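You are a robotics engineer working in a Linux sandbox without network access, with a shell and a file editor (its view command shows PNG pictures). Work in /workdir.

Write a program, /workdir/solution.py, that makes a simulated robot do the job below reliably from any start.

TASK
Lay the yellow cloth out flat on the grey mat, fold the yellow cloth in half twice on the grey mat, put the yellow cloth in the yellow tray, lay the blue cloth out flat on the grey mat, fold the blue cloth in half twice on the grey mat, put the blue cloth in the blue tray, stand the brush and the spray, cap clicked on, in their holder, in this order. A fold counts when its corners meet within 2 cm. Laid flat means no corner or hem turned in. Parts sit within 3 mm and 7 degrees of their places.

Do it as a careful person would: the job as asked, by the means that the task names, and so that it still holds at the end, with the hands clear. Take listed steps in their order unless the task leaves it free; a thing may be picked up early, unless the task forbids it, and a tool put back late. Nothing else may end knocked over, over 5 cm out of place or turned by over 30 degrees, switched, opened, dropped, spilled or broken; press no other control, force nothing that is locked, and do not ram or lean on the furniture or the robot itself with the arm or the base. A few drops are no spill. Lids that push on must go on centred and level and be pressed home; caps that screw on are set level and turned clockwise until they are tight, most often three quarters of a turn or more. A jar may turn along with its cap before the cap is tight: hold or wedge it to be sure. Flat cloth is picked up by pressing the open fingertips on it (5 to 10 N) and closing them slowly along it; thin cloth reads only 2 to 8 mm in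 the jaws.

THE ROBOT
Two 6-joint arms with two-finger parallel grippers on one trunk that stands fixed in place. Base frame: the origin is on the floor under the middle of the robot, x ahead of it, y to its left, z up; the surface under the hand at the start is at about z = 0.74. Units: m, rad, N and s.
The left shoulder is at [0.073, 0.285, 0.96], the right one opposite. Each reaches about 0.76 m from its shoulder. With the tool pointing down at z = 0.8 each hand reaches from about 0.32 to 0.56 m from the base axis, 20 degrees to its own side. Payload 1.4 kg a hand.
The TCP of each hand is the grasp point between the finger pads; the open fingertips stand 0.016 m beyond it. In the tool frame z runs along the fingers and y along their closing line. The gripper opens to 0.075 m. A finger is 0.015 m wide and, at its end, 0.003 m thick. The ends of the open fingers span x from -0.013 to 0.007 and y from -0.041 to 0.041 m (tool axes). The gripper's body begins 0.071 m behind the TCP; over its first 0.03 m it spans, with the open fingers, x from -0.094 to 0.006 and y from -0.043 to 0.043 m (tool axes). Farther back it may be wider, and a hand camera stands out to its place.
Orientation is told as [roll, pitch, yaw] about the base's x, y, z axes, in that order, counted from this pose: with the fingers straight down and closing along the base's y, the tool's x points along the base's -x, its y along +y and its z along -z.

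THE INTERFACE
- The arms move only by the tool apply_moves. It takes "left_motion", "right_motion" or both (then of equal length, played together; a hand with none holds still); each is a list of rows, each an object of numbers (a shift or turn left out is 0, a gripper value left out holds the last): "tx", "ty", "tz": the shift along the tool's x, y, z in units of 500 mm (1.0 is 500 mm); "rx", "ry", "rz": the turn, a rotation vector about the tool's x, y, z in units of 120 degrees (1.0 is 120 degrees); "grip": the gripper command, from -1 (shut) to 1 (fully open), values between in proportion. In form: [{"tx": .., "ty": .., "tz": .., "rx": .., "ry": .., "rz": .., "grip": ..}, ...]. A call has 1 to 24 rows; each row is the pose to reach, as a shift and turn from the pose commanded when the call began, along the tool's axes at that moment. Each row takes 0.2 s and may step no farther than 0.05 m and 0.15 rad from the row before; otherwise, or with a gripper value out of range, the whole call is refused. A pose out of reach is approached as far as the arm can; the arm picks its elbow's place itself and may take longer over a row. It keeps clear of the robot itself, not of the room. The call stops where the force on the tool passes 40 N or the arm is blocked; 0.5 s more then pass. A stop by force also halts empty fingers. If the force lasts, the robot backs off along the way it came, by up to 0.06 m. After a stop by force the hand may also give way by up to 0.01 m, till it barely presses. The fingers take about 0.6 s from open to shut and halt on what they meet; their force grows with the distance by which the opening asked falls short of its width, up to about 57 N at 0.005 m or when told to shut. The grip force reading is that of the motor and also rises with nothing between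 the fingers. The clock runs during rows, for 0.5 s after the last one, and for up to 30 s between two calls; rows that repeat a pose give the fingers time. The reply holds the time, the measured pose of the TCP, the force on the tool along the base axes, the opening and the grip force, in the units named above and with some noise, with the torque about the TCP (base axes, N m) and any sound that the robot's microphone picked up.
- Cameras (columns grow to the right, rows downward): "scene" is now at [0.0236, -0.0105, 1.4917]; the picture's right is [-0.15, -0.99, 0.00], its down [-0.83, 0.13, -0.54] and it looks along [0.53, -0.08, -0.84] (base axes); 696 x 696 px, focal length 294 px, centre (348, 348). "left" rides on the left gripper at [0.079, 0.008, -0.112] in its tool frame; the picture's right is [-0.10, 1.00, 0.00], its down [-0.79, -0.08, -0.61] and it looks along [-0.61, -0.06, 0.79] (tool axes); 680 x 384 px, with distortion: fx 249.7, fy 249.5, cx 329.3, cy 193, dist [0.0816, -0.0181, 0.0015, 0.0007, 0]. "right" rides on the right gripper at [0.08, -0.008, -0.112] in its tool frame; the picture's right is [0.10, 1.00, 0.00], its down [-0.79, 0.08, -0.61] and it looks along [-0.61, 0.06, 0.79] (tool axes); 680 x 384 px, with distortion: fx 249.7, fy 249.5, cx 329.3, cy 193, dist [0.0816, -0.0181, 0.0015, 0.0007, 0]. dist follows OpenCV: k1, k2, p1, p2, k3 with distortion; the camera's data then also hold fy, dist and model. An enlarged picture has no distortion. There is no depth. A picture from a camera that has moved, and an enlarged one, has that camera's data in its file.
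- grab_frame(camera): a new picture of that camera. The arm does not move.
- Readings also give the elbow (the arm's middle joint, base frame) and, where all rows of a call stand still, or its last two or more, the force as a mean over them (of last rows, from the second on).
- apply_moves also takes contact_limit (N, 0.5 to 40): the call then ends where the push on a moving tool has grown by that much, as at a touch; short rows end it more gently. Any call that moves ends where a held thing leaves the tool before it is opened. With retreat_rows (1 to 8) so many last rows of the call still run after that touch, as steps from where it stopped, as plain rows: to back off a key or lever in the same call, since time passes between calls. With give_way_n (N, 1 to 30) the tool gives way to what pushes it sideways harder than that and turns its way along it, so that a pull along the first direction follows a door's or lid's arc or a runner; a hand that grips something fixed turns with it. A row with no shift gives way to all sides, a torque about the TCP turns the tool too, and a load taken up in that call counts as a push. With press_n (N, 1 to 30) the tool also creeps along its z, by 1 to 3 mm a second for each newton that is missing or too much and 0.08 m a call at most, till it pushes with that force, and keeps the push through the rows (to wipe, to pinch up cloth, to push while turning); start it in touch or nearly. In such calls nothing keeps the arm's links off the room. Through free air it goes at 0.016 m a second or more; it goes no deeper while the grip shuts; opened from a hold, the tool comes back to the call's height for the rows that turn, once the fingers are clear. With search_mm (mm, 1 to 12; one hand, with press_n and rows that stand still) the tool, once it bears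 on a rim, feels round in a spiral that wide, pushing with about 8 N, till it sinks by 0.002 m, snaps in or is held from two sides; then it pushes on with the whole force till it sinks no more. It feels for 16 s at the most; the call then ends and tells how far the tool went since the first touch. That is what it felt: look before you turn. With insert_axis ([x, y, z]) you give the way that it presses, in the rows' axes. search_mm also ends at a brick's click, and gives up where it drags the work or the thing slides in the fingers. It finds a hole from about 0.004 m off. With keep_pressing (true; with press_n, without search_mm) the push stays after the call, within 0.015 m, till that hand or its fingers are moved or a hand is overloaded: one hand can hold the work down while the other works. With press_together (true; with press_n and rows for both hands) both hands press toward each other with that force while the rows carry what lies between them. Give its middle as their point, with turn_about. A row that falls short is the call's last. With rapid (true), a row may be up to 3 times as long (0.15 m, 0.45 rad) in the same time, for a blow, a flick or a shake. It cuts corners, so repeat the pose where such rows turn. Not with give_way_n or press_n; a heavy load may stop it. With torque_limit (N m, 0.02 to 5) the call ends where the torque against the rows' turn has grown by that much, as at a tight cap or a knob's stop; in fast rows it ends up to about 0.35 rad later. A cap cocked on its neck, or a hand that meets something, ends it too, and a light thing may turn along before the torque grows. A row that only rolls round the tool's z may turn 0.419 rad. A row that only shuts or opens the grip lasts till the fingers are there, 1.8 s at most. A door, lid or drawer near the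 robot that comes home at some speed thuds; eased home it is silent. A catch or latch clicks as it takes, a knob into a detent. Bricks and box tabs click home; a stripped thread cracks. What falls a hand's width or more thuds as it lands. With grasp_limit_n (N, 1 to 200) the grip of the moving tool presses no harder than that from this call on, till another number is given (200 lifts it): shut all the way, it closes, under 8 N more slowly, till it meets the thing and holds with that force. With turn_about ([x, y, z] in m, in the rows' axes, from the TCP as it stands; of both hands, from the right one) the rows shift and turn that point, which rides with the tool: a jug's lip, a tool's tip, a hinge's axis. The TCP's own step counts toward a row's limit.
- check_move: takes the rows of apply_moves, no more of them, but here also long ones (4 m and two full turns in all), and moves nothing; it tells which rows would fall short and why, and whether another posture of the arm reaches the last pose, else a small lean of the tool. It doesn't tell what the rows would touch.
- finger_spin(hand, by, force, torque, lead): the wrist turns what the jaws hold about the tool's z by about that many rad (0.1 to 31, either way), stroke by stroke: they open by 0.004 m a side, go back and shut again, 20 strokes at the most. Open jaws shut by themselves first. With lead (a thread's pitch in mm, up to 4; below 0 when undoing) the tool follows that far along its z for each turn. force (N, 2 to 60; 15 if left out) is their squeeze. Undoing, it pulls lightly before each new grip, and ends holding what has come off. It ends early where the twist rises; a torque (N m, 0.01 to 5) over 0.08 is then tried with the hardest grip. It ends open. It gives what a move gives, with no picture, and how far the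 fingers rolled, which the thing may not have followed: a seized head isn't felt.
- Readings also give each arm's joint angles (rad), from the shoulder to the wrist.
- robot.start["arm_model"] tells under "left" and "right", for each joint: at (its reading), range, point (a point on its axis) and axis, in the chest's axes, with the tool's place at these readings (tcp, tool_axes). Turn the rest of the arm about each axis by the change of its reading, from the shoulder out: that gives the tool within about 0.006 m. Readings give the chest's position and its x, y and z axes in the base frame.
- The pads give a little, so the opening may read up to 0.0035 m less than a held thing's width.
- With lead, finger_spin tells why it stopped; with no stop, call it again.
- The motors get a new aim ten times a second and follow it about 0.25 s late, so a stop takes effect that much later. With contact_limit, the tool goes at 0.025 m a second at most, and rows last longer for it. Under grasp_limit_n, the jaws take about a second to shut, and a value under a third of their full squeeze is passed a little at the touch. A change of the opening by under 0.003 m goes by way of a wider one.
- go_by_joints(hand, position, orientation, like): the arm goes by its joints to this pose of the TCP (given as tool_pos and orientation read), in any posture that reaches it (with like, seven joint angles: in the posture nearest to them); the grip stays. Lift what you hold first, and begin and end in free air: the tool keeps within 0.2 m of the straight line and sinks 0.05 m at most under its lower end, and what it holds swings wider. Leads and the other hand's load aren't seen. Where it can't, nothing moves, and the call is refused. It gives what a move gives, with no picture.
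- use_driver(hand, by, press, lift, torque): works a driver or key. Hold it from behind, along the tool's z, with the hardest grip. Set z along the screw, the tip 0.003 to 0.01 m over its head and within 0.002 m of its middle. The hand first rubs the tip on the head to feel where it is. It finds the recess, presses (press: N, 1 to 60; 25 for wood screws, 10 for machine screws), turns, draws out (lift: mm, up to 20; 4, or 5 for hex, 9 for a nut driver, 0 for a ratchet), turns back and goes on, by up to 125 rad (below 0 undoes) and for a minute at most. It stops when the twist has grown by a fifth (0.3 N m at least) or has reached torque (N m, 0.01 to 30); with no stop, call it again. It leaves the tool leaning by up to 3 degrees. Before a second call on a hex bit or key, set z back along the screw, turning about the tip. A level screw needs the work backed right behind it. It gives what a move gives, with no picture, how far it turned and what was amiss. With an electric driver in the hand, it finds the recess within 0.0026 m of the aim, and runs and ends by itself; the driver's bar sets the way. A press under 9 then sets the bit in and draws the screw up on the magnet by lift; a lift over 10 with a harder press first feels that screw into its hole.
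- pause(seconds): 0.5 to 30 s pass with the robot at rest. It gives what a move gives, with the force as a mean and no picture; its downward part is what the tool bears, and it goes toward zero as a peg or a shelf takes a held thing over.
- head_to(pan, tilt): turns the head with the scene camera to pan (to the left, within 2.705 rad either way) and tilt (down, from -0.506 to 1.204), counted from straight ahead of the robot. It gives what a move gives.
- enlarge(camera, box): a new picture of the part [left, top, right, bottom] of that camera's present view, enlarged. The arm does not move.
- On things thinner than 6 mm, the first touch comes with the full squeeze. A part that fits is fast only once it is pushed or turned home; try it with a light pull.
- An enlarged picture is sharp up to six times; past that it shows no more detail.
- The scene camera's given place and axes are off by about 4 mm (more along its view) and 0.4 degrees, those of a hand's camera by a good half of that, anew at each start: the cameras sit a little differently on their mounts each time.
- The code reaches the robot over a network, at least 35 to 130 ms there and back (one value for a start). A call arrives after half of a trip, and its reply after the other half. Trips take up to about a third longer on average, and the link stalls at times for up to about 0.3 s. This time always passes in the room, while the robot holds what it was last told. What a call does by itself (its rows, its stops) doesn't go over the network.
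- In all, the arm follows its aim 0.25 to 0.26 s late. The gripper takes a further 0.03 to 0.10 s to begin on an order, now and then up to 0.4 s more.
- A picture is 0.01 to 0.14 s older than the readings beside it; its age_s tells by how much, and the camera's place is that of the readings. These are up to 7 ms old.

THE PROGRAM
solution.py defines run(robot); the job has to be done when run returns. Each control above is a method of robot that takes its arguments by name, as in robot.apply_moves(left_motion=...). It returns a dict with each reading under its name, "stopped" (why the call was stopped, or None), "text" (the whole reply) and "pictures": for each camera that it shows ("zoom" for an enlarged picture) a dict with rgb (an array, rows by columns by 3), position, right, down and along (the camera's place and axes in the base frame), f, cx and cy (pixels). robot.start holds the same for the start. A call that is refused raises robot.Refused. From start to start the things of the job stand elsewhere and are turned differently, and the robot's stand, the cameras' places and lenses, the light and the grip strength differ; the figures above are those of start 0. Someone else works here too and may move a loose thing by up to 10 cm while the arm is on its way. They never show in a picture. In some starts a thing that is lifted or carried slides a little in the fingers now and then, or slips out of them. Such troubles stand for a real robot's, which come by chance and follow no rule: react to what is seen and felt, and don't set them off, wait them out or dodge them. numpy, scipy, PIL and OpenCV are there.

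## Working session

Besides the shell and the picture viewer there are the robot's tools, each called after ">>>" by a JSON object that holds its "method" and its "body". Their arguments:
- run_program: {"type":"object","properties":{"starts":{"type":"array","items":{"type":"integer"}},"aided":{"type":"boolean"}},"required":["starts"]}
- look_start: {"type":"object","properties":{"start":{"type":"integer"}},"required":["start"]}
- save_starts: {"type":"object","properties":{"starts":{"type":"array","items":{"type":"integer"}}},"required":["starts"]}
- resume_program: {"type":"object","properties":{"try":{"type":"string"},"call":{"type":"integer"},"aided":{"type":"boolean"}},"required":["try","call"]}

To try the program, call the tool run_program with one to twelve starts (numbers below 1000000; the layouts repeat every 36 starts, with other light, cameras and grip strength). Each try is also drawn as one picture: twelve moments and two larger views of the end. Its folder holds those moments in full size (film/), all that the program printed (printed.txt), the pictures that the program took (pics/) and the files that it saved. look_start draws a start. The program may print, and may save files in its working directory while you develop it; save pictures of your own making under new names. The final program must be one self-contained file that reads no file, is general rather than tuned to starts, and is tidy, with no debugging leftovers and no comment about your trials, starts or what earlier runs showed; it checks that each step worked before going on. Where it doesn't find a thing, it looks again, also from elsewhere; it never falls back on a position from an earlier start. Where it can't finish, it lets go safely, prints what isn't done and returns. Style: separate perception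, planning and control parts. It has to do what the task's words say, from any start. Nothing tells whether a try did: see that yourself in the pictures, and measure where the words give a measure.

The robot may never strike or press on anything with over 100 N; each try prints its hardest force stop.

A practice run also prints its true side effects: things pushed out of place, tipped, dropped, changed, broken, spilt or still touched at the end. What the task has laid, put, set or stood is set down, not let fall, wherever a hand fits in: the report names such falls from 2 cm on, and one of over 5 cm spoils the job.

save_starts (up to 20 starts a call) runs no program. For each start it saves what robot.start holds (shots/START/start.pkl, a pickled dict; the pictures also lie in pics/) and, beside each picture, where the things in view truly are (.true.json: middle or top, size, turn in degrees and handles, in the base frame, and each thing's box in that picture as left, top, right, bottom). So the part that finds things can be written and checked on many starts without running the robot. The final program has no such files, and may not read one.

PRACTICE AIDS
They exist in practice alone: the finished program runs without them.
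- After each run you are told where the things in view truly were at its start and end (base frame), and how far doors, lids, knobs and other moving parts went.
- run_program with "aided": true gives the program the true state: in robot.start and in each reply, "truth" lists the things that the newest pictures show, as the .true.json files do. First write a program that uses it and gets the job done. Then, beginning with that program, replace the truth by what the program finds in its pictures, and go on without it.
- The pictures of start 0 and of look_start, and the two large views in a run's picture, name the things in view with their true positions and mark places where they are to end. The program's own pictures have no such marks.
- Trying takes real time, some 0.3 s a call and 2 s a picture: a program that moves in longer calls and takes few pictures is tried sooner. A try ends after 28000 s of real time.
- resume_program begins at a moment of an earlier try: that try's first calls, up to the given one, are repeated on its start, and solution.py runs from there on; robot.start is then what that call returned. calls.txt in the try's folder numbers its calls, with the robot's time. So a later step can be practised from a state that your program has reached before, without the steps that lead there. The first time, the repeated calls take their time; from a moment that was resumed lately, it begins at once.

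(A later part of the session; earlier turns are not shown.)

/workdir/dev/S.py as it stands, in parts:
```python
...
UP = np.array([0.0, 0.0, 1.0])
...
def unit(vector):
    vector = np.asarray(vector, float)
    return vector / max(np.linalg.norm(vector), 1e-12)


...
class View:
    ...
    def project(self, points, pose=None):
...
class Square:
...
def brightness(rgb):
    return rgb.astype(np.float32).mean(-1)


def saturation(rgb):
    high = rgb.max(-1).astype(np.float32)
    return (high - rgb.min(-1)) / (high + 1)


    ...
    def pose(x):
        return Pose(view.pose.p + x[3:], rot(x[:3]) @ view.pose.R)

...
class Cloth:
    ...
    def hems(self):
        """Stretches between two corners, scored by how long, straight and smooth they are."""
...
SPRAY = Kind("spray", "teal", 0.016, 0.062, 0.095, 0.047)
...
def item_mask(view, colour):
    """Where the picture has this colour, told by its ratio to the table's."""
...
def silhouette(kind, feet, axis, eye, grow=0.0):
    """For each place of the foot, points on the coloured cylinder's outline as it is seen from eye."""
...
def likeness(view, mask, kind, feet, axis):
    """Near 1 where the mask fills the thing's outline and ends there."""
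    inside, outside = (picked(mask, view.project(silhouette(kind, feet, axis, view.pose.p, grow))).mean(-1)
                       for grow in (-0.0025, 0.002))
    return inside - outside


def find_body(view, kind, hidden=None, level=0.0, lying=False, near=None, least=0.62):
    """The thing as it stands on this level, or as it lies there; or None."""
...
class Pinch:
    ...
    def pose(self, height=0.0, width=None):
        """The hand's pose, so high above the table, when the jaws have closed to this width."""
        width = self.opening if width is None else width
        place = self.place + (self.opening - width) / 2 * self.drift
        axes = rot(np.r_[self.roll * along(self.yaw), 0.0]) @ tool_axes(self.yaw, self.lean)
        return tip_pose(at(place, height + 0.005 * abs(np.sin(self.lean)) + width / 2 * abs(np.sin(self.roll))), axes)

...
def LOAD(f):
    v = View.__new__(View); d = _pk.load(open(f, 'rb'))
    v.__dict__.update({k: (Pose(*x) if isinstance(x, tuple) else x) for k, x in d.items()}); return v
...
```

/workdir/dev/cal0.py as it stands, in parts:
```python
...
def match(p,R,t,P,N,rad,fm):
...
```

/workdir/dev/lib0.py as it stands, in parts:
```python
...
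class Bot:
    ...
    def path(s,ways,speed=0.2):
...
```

```bash
cd /workdir; cat src/35_items.py; cat dev/e24.py; cat dev/fake2.py
```

```text
# ----------------------------------------------------------------------------
# Perception: brush, spray, cap and holder
# ----------------------------------------------------------------------------

@dataclass(frozen=True)
class Kind:
    """A round thing, known by the cylinder of one colour that makes its foot."""
    name: str
    colour: str
    radius: float
    coloured: float  # how far up that cylinder goes
    height: float
    grip_height: float


BRUSH = Kind("brush", "brown", 0.011, 0.048, 0.094, 0.043)
SPRAY = Kind("spray", "teal", 0.016, 0.062, 0.095, 0.047)
CAP = Kind("cap", "black", 0.0114, 0.028, 0.028, 0.022)
SHOULDER, CAP_SEAT, COLLAR_FOOT, COLLAR_TOP, NOZZLE_TOP = 0.0585, 0.066, 0.0678, 0.078, 0.092  # heights on the spray
COLLAR_RADIUS = 0.0092
HOLDER_HALF, HOLDER_FLOOR, HOLDER_RIM = np.array([0.065, 0.027]), 0.003, 0.022
SOCKETS = {BRUSH: (0.025, 0.016), SPRAY: (-0.0235, 0.021)}  # place along the holder, outer radius


@dataclass
class Body:
    kind: Kind
    foot: np.ndarray
    axis: np.ndarray

    @property
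    def stands(self):
        return self.axis[2] > 0.9

    @property
    def middle(self):
        """Of its coloured cylinder."""
        return self.foot + self.axis * self.kind.coloured / 2

    def balls(self):
        radius = self.kind.radius + 0.003
        return np.array([[*(self.foot + z * self.axis), radius]
                         for z in np.linspace(radius / 2, self.kind.height - radius / 2, int(self.kind.height / 0.01))])

    def box(self, margin=0.003):
        return (self.balls()[:, None, :3] + (self.kind.radius + margin) * np.vstack([np.eye(3), -np.eye(3)])).reshape(-1, 3)


def item_mask(view, colour):
    """Where the picture has this colour, told by its ratio to the table's."""
    rgb = cv2.GaussianBlur(view.rgb, (0, 0), 0.7)
    plain = rgb[::3, ::3][saturation(rgb[::3, ::3]) < 0.25]
    table = np.median(plain[brightness(plain) >= 0.7 * np.percentile(brightness(plain), 97)], axis=0)
    hue, tint, light = np.moveaxis(cv2.cvtColor((rgb / table).astype(np.float32), cv2.COLOR_RGB2HSV), -1, 0)
    return {"brown": (abs(hue - 28) < 13) & (tint > 0.2) & (light > 0.18) & (light < 0.85),
            "teal": (abs(hue - 174) < 18) & (tint > 0.16) & (light > 0.18),
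            "red": (abs(wrap(hue - 2, 360)) < 13) & (tint > 0.35) & (light > 0.12),
            "black": (light < 0.46) & (tint * light < 0.05)}[colour].astype(np.uint8)


def picked(image, pixels, outside=0.0):
    return ndimage.map_coordinates(image, np.moveaxis(pixels, -1, 0)[::-1], order=1, cval=outside, output=float)


def own_mask(view, body):
    """Where the picture has the thing's colour; a black thing is told from its shadow by its own darkness."""
    mask = item_mask(view, body.kind.colour)
    if body.kind.colour == "black":
        grey = cv2.GaussianBlur(view.rgb, (0, 0), 0.7).max(-1)
        mask &= grey < 1.5 * np.median(picked(grey, view.project(np.linspace(body.foot, body.middle, 9))))
    return mask


def silhouette(kind, feet, axis, eye, grow=0.0):
    """For each place of the foot, points on the coloured cylinder's outline as it is seen from eye."""
    sight = eye - feet - axis * kind.coloured / 2
    rise = (sight @ axis)[..., None]
    front = (sight - rise * axis) * np.sign(rise)
    front /= np.linalg.norm(front, axis=-1, keepdims=True)
    marks = [(angle, -grow) for angle in np.linspace(-1.3, 1.3, 9)]
    marks += [(side * np.pi / 2, share * kind.coloured) for side in (-1, 1) for share in np.linspace(0.1, 0.9, 6)]
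    if kind.coloured == kind.height:
        marks += [(np.pi + angle, kind.coloured + grow) for angle in np.linspace(-1.3, 1.3, 9)]
    angles, heights = np.array(marks).T[..., None]
    radial = np.cos(angles) * front[..., None, :] + np.sin(angles) * np.cross(axis, front)[..., None, :]
    return feet[..., None, :] + heights * axis + (kind.radius + grow) * radial


def likeness(view, mask, kind, feet, axis):
    """Near 1 where the mask fills the thing's outline and ends there."""
    inside, outside = (picked(mask, view.project(silhouette(kind, feet, axis, view.pose.p, grow))).mean(-1)
                       for grow in (-0.0025, 0.002))
    return inside - outside


def find_body(view, kind, hidden=None, level=0.0, lying=False, near=None, least=0.62):
    """The thing as it stands on this level, or as it lies there; or None."""
    mask = item_mask(view, kind.colour)
    mask = mask if hidden is None else mask * (hidden == 0)
    rows, columns = np.nonzero(mask[::3, ::3] * (view.rays(np.moveaxis(np.indices(mask.shape)[::-1, ::3, ::3], 0, -1))[..., 2] < -0.2))
    if len(rows) < 5:
        return None
    middles = view.on_level(3 * np.c_[columns, rows], level + (kind.radius if lying else kind.coloured / 2))
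    middles = np.unique(np.round(middles / 0.002), axis=0)[:, :2] * 0.002
    if near is not None:
        middles = middles[np.linalg.norm(middles - near[0][:2], axis=1) < near[1]]
    middles = np.c_[middles, np.full(len(middles), TABLE + level + (kind.radius if lying else kind.coloured / 2))]
    best = (least, None)
    for axis in [np.r_[along(angle), 0.0] for angle in np.radians(np.arange(0, 360, 10))] if lying else [UP]:
        feet = middles - axis * kind.coloured / 2
        scores = likeness(view, mask, kind, feet, axis)
        if len(scores) and scores.max() > best[0]:
            best = (scores.max(), Body(kind, feet[scores.argmax()], axis))
    body = best[1] and refine_body(view, mask & own_mask(view, best[1]), best[1])
    return headed(view, body) if body and lying else body


def headed(view, body):
    """A lying thing, turned end for end if that puts its head where the picture is busier."""
    light = np.log(cv2.GaussianBlur(view.rgb, (0, 0), 1.0).max(-1) + 12.0)
    busy, across = np.hypot(*np.gradient(light)), np.cross(UP, body.axis) * body.kind.radius
    ends = body, Body(body.kind, 2 * body.middle - body.foot, -body.axis)
    return max(ends, key=lambda end: picked(busy, view.project([
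        end.foot + way * end.axis + share * across for way in np.linspace(0.75, 1.0, 9) * body.kind.height
        for share in np.linspace(-1.2, 1.2, 13)])).mean())


def fit_outline(view, mask, outline, reaches):
    """Change three numbers till outline(numbers, grow) runs along the edges that bound the mask.

    Returns the numbers, and which points of the outline have found such an edge.
    """
    light, x = np.log(cv2.GaussianBlur(view.rgb, (0, 0), 1.0).astype(np.float32) + 12), np.zeros(3)
    for reach in reaches:
        pixels = np.array([view.project(outline(x, grow)) for grow in np.linspace(-reach, reach, 31)])
        bounds = (picked(mask, pixels[0]) > 0.5) & (picked(mask, pixels[-1], 1.0) < 0.5)
        step = np.linalg.norm([np.gradient(picked(light[..., k], pixels), axis=0) for k in range(3)], axis=0)
        step *= ndimage.maximum_filter1d(abs(np.gradient(picked(mask, pixels), axis=0)), 11, axis=0) > 0
        weight = np.clip(step - 0.6 * step.max(0), 0, None)[..., None] + 1e-12
        edges, across = (weight * pixels).sum(0) / weight.sum(0), pixels[-1] - pixels[0]
        across *= 2000 * reach / (across ** 2).sum(1, keepdims=True)

        def gaps(x):
            return np.r_[((view.project(outline(x, 0.0)) - edges) * across).sum(1) * bounds, x / 20]

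        x = least_squares(gaps, x, loss="cauchy", f_scale=250 * reach).x
    return x, bounds & (abs(gaps(x)[:-3]) < 0.8)


def refine_body(view, mask, body):
    def shifted(x):
        return Body(body.kind, body.foot + [x[0] / 1000, x[1] / 1000, 0.0], rot([0, 0, x[2] / 30]) @ body.axis)

    def outline(x, grow):
        return silhouette(body.kind, shifted(x).foot, shifted(x).axis, view.pose.p, grow)

    return shifted(fit_outline(view, mask, outline, (0.004, 0.002))[0])


def fit_ring(view, mask, middle, radius):
    """The middle of the level ring near this one whose front arc bounds the mask; or None."""
    arc = np.c_[along(heading(view.pose.p - middle) + np.linspace(-1.4, 1.4, 21)).T, np.zeros(21)]
    x, found = fit_outline(view, mask, lambda x, grow: middle + x * [1, 1, 0] / 1000 + (radius + grow) * arc, (0.005, 0.002))
    return middle + x * [1, 1, 0] / 1000 if found.sum() >= 7 else None


def seeming_rise(view, spray):
    """How much higher the spray seems to stand than it does, going by the width of its shoulder."""
    middle = spray.foot + SHOULDER * UP
    ray = (view.pose.p - middle) / (view.pose.p - middle)[2]
    arcs = np.c_[along(heading(ray) + np.outer([1, -1], np.linspace(1.45, 1.9, 8)).ravel()).T, np.zeros(16)]
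    ways = np.array([np.cross(UP, unit(ray * [1, 1, 0])), np.zeros(3), 2 * ray]) / 1000
    x, found = fit_outline(view, item_mask(view, SPRAY.colour), lambda x, grow: middle + x @ ways + (SPRAY.radius + grow) * arcs,
                           (0.003, 0.0015, 0.001))
    return float(np.clip(x[2] / 500, -0.006, 0.006)) if found.reshape(2, -1).sum(1).min() >= 4 else 0.0


def cap_place(view, spray):
    """Where the cap's foot is to end, around the spray's collar."""
    rise = seeming_rise(view, spray)
    ray = (view.pose.p - spray.foot - COLLAR_FOOT * UP) / (view.pose.p[2] - spray.foot[2] - COLLAR_FOOT)
    guess = spray.foot + COLLAR_FOOT * UP + rise * ray
    middle = fit_ring(view, 1 - item_mask(view, SPRAY.colour), guess, COLLAR_RADIUS)
    return (guess if middle is None else middle) + (CAP_SEAT - COLLAR_FOOT) * UP


def holder_outline(holder, eye, grow=0.0):
    """Points on the plate's outline as it is seen from eye."""
    corners, points = holder.place(SQUARE * HOLDER_HALF), []
    for a, b in zip(corners, np.roll(corners, -1, 0)):
        edge = unit(b - a)
        height = 0.0 if left_of(edge) @ (eye[:2] - a) < 0 else HOLDER_FLOOR
        points += [at(a + way * edge - grow * left_of(edge), height) for way in np.linspace(0.007, norm(b - a) - 0.007, 20)]
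    return np.array(points)


def socket_place(holder, kind):
    return holder.place([SOCKETS[kind][0], 0.0])


def find_holder(view, guess=None):
    """The red plate, with its x toward the small socket; or None."""
    mask, reaches = item_mask(view, "red"), (0.01, 0.005, 0.002)
    if guess is None:
        count, labels, stats, _ = cv2.connectedComponentsWithStats(mask)
        if count < 2:
            return None
        pixels = np.argwhere(labels == 1 + stats[1:, cv2.CC_STAT_AREA].argmax())[:, ::-1]
        places = view.on_level(pixels, HOLDER_FLOOR)[:, :2]
        middle = (np.percentile(places, 2, axis=0) + np.percentile(places, 98, axis=0)) / 2
        guess = Square(middle, wrap(heading(np.linalg.eigh(np.cov(places.T))[1][:, 1]), np.pi))
        reaches = (0.018,) + reaches

    def shifted(x):
        return Square(guess.middle + x[:2] / 1000, guess.yaw + x[2] / 60)

    x, found = fit_outline(view, mask, lambda x, grow: holder_outline(shifted(x), view.pose.p, grow), reaches)
    return shifted(x) if found.reshape(2, 2, -1).sum((0, 2)).min() >= 4 and found.sum() >= 20 else None


def stands_in(view, kind, place):
    """Whether the thing's colour shows upright over the rim of the socket at this place."""
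    mask, side = item_mask(view, kind.colour), left_of(unit(place - view.pose.p[:2]))
    inside, outside = (picked(mask, view.project([at(place + way * reach * side, z) for way in (-1, 1)
                                                  for z in np.linspace(0.022, 0.036, 5)])).mean()
                       for reach in (kind.radius - 0.007, kind.radius + 0.006))
    return inside - outside > 0.45


def cap_on(view, spray):
    """The cap, if the spray wears it: on its seat, or caught on the collar."""
    front = np.r_[unit(view.pose.p[:2] - spray.foot[:2]), 0.0] * CAP.radius
    black = [picked(item_mask(view, CAP.colour), view.project(spray.foot + front + np.outer(heights, spray.axis))).mean() > 0.6
             for heights in (np.linspace(0.084, 0.094, 6), np.linspace(0.07, 0.075, 6))]
    return Body(CAP, spray.foot + (CAP_SEAT if black[1] else COLLAR_TOP) * spray.axis, spray.axis) if black[0] else None


def clutter_balls(view, mat, known):
    """Low balls for whatever dark thing lies on the table beyond the trays, besides the known ones."""
    mask = item_mask(view, "black")
    for body in known:
        mask &= 1 - hull_mask(view, body.box(0.006))
    grid = Grid(view.on_level(np.array(mask.shape[::-1]) / 2), 0.3, 0.008)
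    points = grid.points(0.01)[view.sample(cv2.erode(mask, np.ones((7, 7), np.uint8)), grid.points(0.01)) > 0]
    points = points[points[:, 1] < mat.middle[1] - 0.44]
    return np.c_[points, np.full(len(points), 0.008)]

LIMIT = 520
LANES = {5: ('blue items', None, 0.042), 35: ('blue items', None, 0.056), 18: ('items yellow blue', None, 0.042), 21: ('items yellow blue', None, 0.056),
         32: ('items blue yellow', None, 0.042), 16: ('items yellow blue', None, 0.056), 11: ('items blue yellow', None, 0.056), 28: ('items yellow blue', None, 0.042),
         2: ('items yellow', 'brush', 0.056), 13: ('items yellow', 'spray', 0.042), 27: ('items yellow', 'cap', 0.042), 31: ('items yellow', 'brush', 0.056)}
_LIM = [LIMIT]
def DEV_HOOK(job):
    t = job.hands.motion.reply['time_s']; L = _LIM[0]
    if job.state == LOOSE and t > L - 110 and job.cloth.area > 0.058 and job.last[:4] != 'fold': job.state = FLAT; DBG('FORCED flat')
    if t > L - 40 * (job.state == LOOSE): raise Failed('time')
    PHOTOS['keep'] = {LOOSE: (), FLAT: (), HALVED: ('closed', 'down'), QUARTERED: ()}[job.state]
def KNOCK(job, kind):
    body, = job.find(kind); H = job.hand
    plan = plan_transfer(job.room, body, Seat(body.foot.copy(), 0.0, 0.03)); held = H.take(body, plan)
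    if held:
        p = H.pose(); H.move(p.moved(0.015 * UP), Pose(p.p + [-0.02, 0, 0.015], p.R @ rot([0, 0.75, 0])), speed=0.1); H.motion.grip({ITEM_HAND: 0.06}); H.motion.call('pause', seconds=1.0)
    H.park([ITEM_HAND], 0.07); DBG('KNOCKED', kind.name, NOW(H.motion))
def run(robot):
    global DOUBLE_OPENING
    try:
        no = int(_os.getcwd().split('start')[-1].split('_')[0]); order, knock, DOUBLE_OPENING = LANES[no]
        m, c, room = RESUMED(robot); DBG(LANES[no]); PHOTOS['after'] = True
        jobs = {cc: ClothJob(m, c, room, cc, s) for cc, s in (('yellow', 1), ('blue', -1))}
        for j in jobs.values(): j.find_tray()
        items = ItemJob(m, c, room); items.ATTEMPTS = 3
        for what in order.split():
            _LIM[0] = LIMIT - 150 * (what != 'items' and order.endswith('items'))
            try:
                if what == 'items':
                    if knock: KNOCK(items, {k.name: k for k in (BRUSH, SPRAY, CAP)}[knock])
                    for step in (lambda: items.stand_in_holder(BRUSH), items.put_cap_on, lambda: items.stand_in_holder(SPRAY)):
                        try: step(); DBG('STEP OK', NOW(m))
                        except Failed as e: DBG('FAILED', e)
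                elif m.reply['time_s'] < LIMIT - 130:
                    items.look(); jobs[what].do(); DBG('DONE', what, NOW(m))
            except Failed as e: DBG('FAILED', e)
            except Exception:
                import traceback; DBG(traceback.format_exc()); Hands(m, c, room).stand_down()
    except Exception:
        import traceback; DBG(traceback.format_exc())
"""Dry run of the control code with a perfect fake robot."""
import sys,os; sys.path.insert(0,'/workdir/dev'); sys.argv=sys.argv[:1]
from fake import *
import S as _unused
import importlib; S=sys.modules['sol']
os.chdir('/tmp'); open('log.txt','w').close()
class F2(Fake):
    Refused=RuntimeError; thick=0.0015
    def reply(s):
        r=Fake.reply(s); r['text']='heard: snap'
        for h in S.HANDS: r[h+'_gripper_width']=max(s.w[h],s.thick); r[h+'_joint angles']=[0]*7
        return r
r=F2(); m=S.Motion(r); c=S.Cameras(m); mat=S.Square(np.array([0.433,0.01]),0.0); room=S.Room(m.arms,mat)
V=S.LOAD('/workdir/runs/022_start0/d001_items.pk'); c.scene=lambda *a,**k: V; c.close_up=lambda *a: V; c.whole=lambda *a: V
j=S.ItemJob(m,c,room); j.look(); print(j.bodies.keys(),j.holder)
for k in (S.BRUSH,S.CAP,S.SPRAY):
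    r.thick=2*k.radius; b=j.bodies[k]
    print(k.name,j.bring(b,S.cap_seat(j.bodies[S.SPRAY]) if k is S.CAP else S.socket_seat(j.holder,k),j.collar_seen if k is S.CAP else lambda: j.socket_seen(k)),r.t)
r.thick=0.032; j.make_room(j.bodies[S.SPRAY]); j.hand.stand_down(); r.thick=0.0015
for f in ('/workdir/runs/022_start18/d041_items.pk',):
    import glob; V=S.LOAD(sorted(glob.glob('/workdir/runs/022_start18/d*_items.pk'))[-1]); j.holder=None; j.look(); print(j.bodies)
V=S.LOAD('/workdir/runs/022_start0/d001_items.pk'); j.holder=None; j.look()
S.ARCH=lambda *a: None
from t_feas import synth,rect
cj=S.ClothJob(m,c,room,'yellow',1); cj.hands.undisturbed=lambda: True; cj.hands.has_all_layers=lambda *a: True; cj.tray=S.Square(mat.place([0.14,0.272]),0.0); room.trays['yellow']=cj.tray
cj.cloth,cj.quad=synth(rect(mat.middle,0.02,0.25,0.25)); cj.halve(); print('halved',r.t,cj.spine)
cj.cloth,cj.quad=synth(rect(mat.middle,S.heading(cj.spine),0.125,0.25)); cj.quarter(); print('quartered',r.t,cj.crease)
cj.cloth,cj.quad=synth(rect(mat.middle+[-0.04,0.05],S.heading(cj.crease),0.125,0.125)); cj.stow(); print('stowed',r.t,cj.last)
cj.cloth,cj.quad=synth(rect(mat.middle,0.02,0.25,0.25)); print(cj.mend_corner(0),cj.mend_corner(0),cj.stretch(),cj.hang(-9),r.t)
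```

```bash
cd /workdir; cat > dev/trans.py <<'EOF'
import sys,glob,re
import numpy as np
rows=[]
for r in sys.argv[1:]:
  for f in sorted(glob.glob(f'runs/{r}_start*/log.txt')):
    prev=None; hems=[]
    for l in open(f):
        m=re.match(r' hem .*\]\] (\S+) (\S+)',l)
        if m and m.group(2)!='inf': hems.append((float(m.group(2))-3*float(m.group(1)),float(m.group(1))))
        m=re.match(r'SEEN (\w+) (\w+) d\d+ A=(\d+).*hgap (\d+)',l)
        if m:
            cur=(m.group(1),m.group(2),int(m.group(3)),int(m.group(4)))
            if prev and prev[0]==cur[0] and cur[1]=='hang' and hems: rows.append((prev[2],prev[3],min(hems)[1],cur[2]))
            prev=cur; hems=[]
R=np.array(rows)
for lo,hi in ((0,300),(300,380),(380,440),(440,500),(500,560),(560,600),(600,700)):
    for a,b in ((-9,-0.6),(-0.6,0),(0,0.5),(0.5,9)):
        s=R[(R[:,0]>=lo)&(R[:,0]<hi)&(R[:,2]>=a)&(R[:,2]<b)]
        if len(s): print(f'A {lo}-{hi} score {a}..{b}: n={len(s)}',sorted((s[:,3]/10).round().astype(int).tolist()))
EOF
python3 dev/trans.py 04[0-9] 05[0-4]; grep -n "look\|sight spray" runs/054_start63/log.txt | head -8 | cut -c1-200; ls runs/054_start63 | head -20
```

```text
A 0-300 score -9..-0.6: n=9 [16, 17, 18, 25, 26, 28, 29, 31, 38]
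A 0-300 score -0.6..0: n=20 [15, 16, 17, 19, 19, 20, 22, 22, 24, 24, 25, 25, 28, 29, 30, 31, 32, 36, 37, 52]
A 0-300 score 0..0.5: n=9 [23, 23, 26, 28, 32, 36, 36, 51, 54]
A 0-300 score 0.5..9: n=5 [22, 26, 30, 31, 32]
A 300-380 score -9..-0.6: n=1 [41]
A 300-380 score -0.6..0: n=11 [28, 28, 29, 30, 32, 32, 33, 35, 40, 46, 62]
A 300-380 score 0..0.5: n=7 [27, 29, 30, 32, 40, 52, 56]
A 300-380 score 0.5..9: n=9 [25, 26, 29, 31, 32, 37, 39, 56, 61]
A 380-440 score -9..-0.6: n=2 [43, 47]
A 380-440 score -0.6..0: n=2 [49, 58]
A 380-440 score 0..0.5: n=3 [56, 63, 65]
A 380-440 score 0.5..9: n=5 [44, 60, 60, 62, 62]
A 440-500 score -9..-0.6: n=1 [43]
A 440-500 score -0.6..0: n=9 [47, 55, 57, 59, 62, 62, 63, 63, 64]
A 440-500 score 0..0.5: n=4 [18, 42, 55, 64]
A 440-500 score 0.5..9: n=2 [53, 59]
A 500-560 score -9..-0.6: n=1 [56]
A 500-560 score -0.6..0: n=10 [54, 59, 60, 60, 61, 62, 63, 63, 64, 64]
A 500-560 score 0..0.5: n=2 [51, 63]
A 500-560 score 0.5..9: n=13 [52, 53, 54, 55, 55, 56, 58, 58, 59, 61, 62, 62, 63]
A 560-600 score -0.6..0: n=1 [61]
A 560-600 score 0..0.5: n=3 [57, 59, 60]
A 560-600 score 0.5..9: n=12 [50, 52, 54, 56, 57, 59, 62, 62, 63, 64, 64, 64]
A 600-700 score 0..0.5: n=5 [56, 62, 63, 63, 64]
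A 600-700 score 0.5..9: n=21 [56, 56, 59, 60, 61, 62, 63, 63, 63, 63, 63, 63, 63, 63, 63, 64, 64, 64, 64, 65, 65]
7:look {'brush': 'err[0.9, -0.8, 0.0] tilt0', 'spray': 'err[11.2, -7.7, 0.0] tilt0', 'cap': 'err[0.3, -0.5, 0.5] tilt0'} [#37 t=42.6 real=77]
27:look {'brush': 'err[2.4, -0.3, -1.0] tilt0', 'spray': 'err[12.6, -8.8, 0.0] tilt0', 'cap': 'err[0.3, -0.5, 0.5] tilt0'} [#74 t=78.6 real=145]
29:look {'brush': 'err[2.4, -0.3, -1.0] tilt0', 'spray': 'err[11.6, -8.0, 0.0] tilt0', 'cap': 'err[0.1, -0.5, 0.5] tilt0'} [#75 t=78.6 real=147]
35:  sight spray expected err[11.6, -8.0, 0.0] tilt0 seen None
38:look {'brush': 'err[2.4, -0.3, -1.0] tilt0', 'spray': 'err[12.5, -8.7, 0.0] tilt0', 'cap': 'err[0.0, -0.4, 0.5] tilt0'} [#97 t=103.3 real=191]
44:  sight spray expected err[12.5, -8.7, 0.0] tilt0 seen None
47:look {'brush': 'err[2.4, -0.3, -1.0] tilt0', 'spray': 'err[10.8, -7.5, 0.0] tilt0', 'cap': 'err[2.1, -2.0, -2.6] tilt0'} [#118 t=126.0 real=229]
49:  sight spray expected err[10.8, -7.5, 0.0] tilt0 seen ([-7.7, 8.2, 0.0], 'err[3.1, 0.7, 0.0] tilt0', 1.0)
cal.pk
calls.txt
d001_items.pk
d002_sight_brush.jpg
d003_sight_brush.pk
d004_sight_brush.jpg
d005_sight_brush.pk
d006_held_brush.jpg
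d007_held_brush.pk
d008_holder.pk
d009_held_brush.jpg
d010_held_brush.pk
d011_held_brush.jpg
d012_held_brush.pk
d013_holder.pk
d014_held_brush.jpg
d015_held_brush.pk
d016_items.pk
d017_items.pk
d018_sight_cap.jpg
```

```bash
cd /workdir; cat > /tmp/t.py <<'EOF'
import sys; sys.path.insert(0,'/workdir/dev')
from S import *
v=LOAD('/workdir/runs/054_start63/d001_items.pk'); b=find_body(v,SPRAY,least=0.55); m=item_mask(v,'teal'); print(b, likeness(v,m,SPRAY,b.foot,UP))
im=v.rgb.copy(); im2=im.copy(); im2[m>0]=(255,0,255)
for p in v.project(silhouette(SPRAY,b.foot,UP,v.pose.p)): cv2.circle(im2,tuple(np.round(p).astype(int).tolist()),1,(255,255,0),-1)
x,y=v.project(b.middle).astype(int); c=lambda a: cv2.resize(a[max(0,y-80):y+80,max(0,x-90):x+90],None,fx=3,fy=3,interpolation=cv2.INTER_CUBIC)
cv2.imwrite('/tmp/a.png',np.hstack([c(im),c(im2)])[...,::-1])
rgb = cv2.GaussianBlur(v.rgb, (0, 0), 0.7); plain = rgb[::3, ::3][saturation(rgb[::3, ::3]) < 0.25]
table = np.median(plain[brightness(plain) >= 0.7 * np.percentile(brightness(plain), 97)], axis=0)
H=cv2.cvtColor((rgb / table).astype(np.float32), cv2.COLOR_RGB2HSV)
f=b.foot-[0.0112,-0.0077,0]; fr=np.r_[unit(v.pose.p[:2]-f[:2]),0]*0.016
for z in np.arange(-0.01,0.06,0.005):
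    p=v.project(f+fr+z*UP).round().astype(int); print(round(z,3),H[p[1],p[0]].round(2))
EOF
python3 /tmp/t.py
```

```text
Body(kind=Kind(name='spray', colour='teal', radius=0.016, coloured=0.062, height=0.095, grip_height=0.047), foot=array([ 0.5375, -0.382 ,  0.74  ]), axis=array([0., 0., 1.])) 0.7588505227742924
-0.01 [7.47 0.13 0.7 ]
-0.005 [79.49  0.01  0.65]
0.0 [160.7    0.04   0.48]
0.005 [176.84   0.31   0.22]
0.01 [173.15   0.3    0.27]
0.015 [170.97   0.33   0.31]
0.02 [172.82   0.33   0.36]
0.025 [173.66   0.34   0.39]
0.03 [174.69   0.35   0.43]
0.035 [175.55   0.39   0.46]
0.04 [175.58   0.38   0.47]
0.045 [175.92   0.4    0.48]
0.05 [175.92   0.4    0.48]
0.055 [175.89   0.41   0.47]
```

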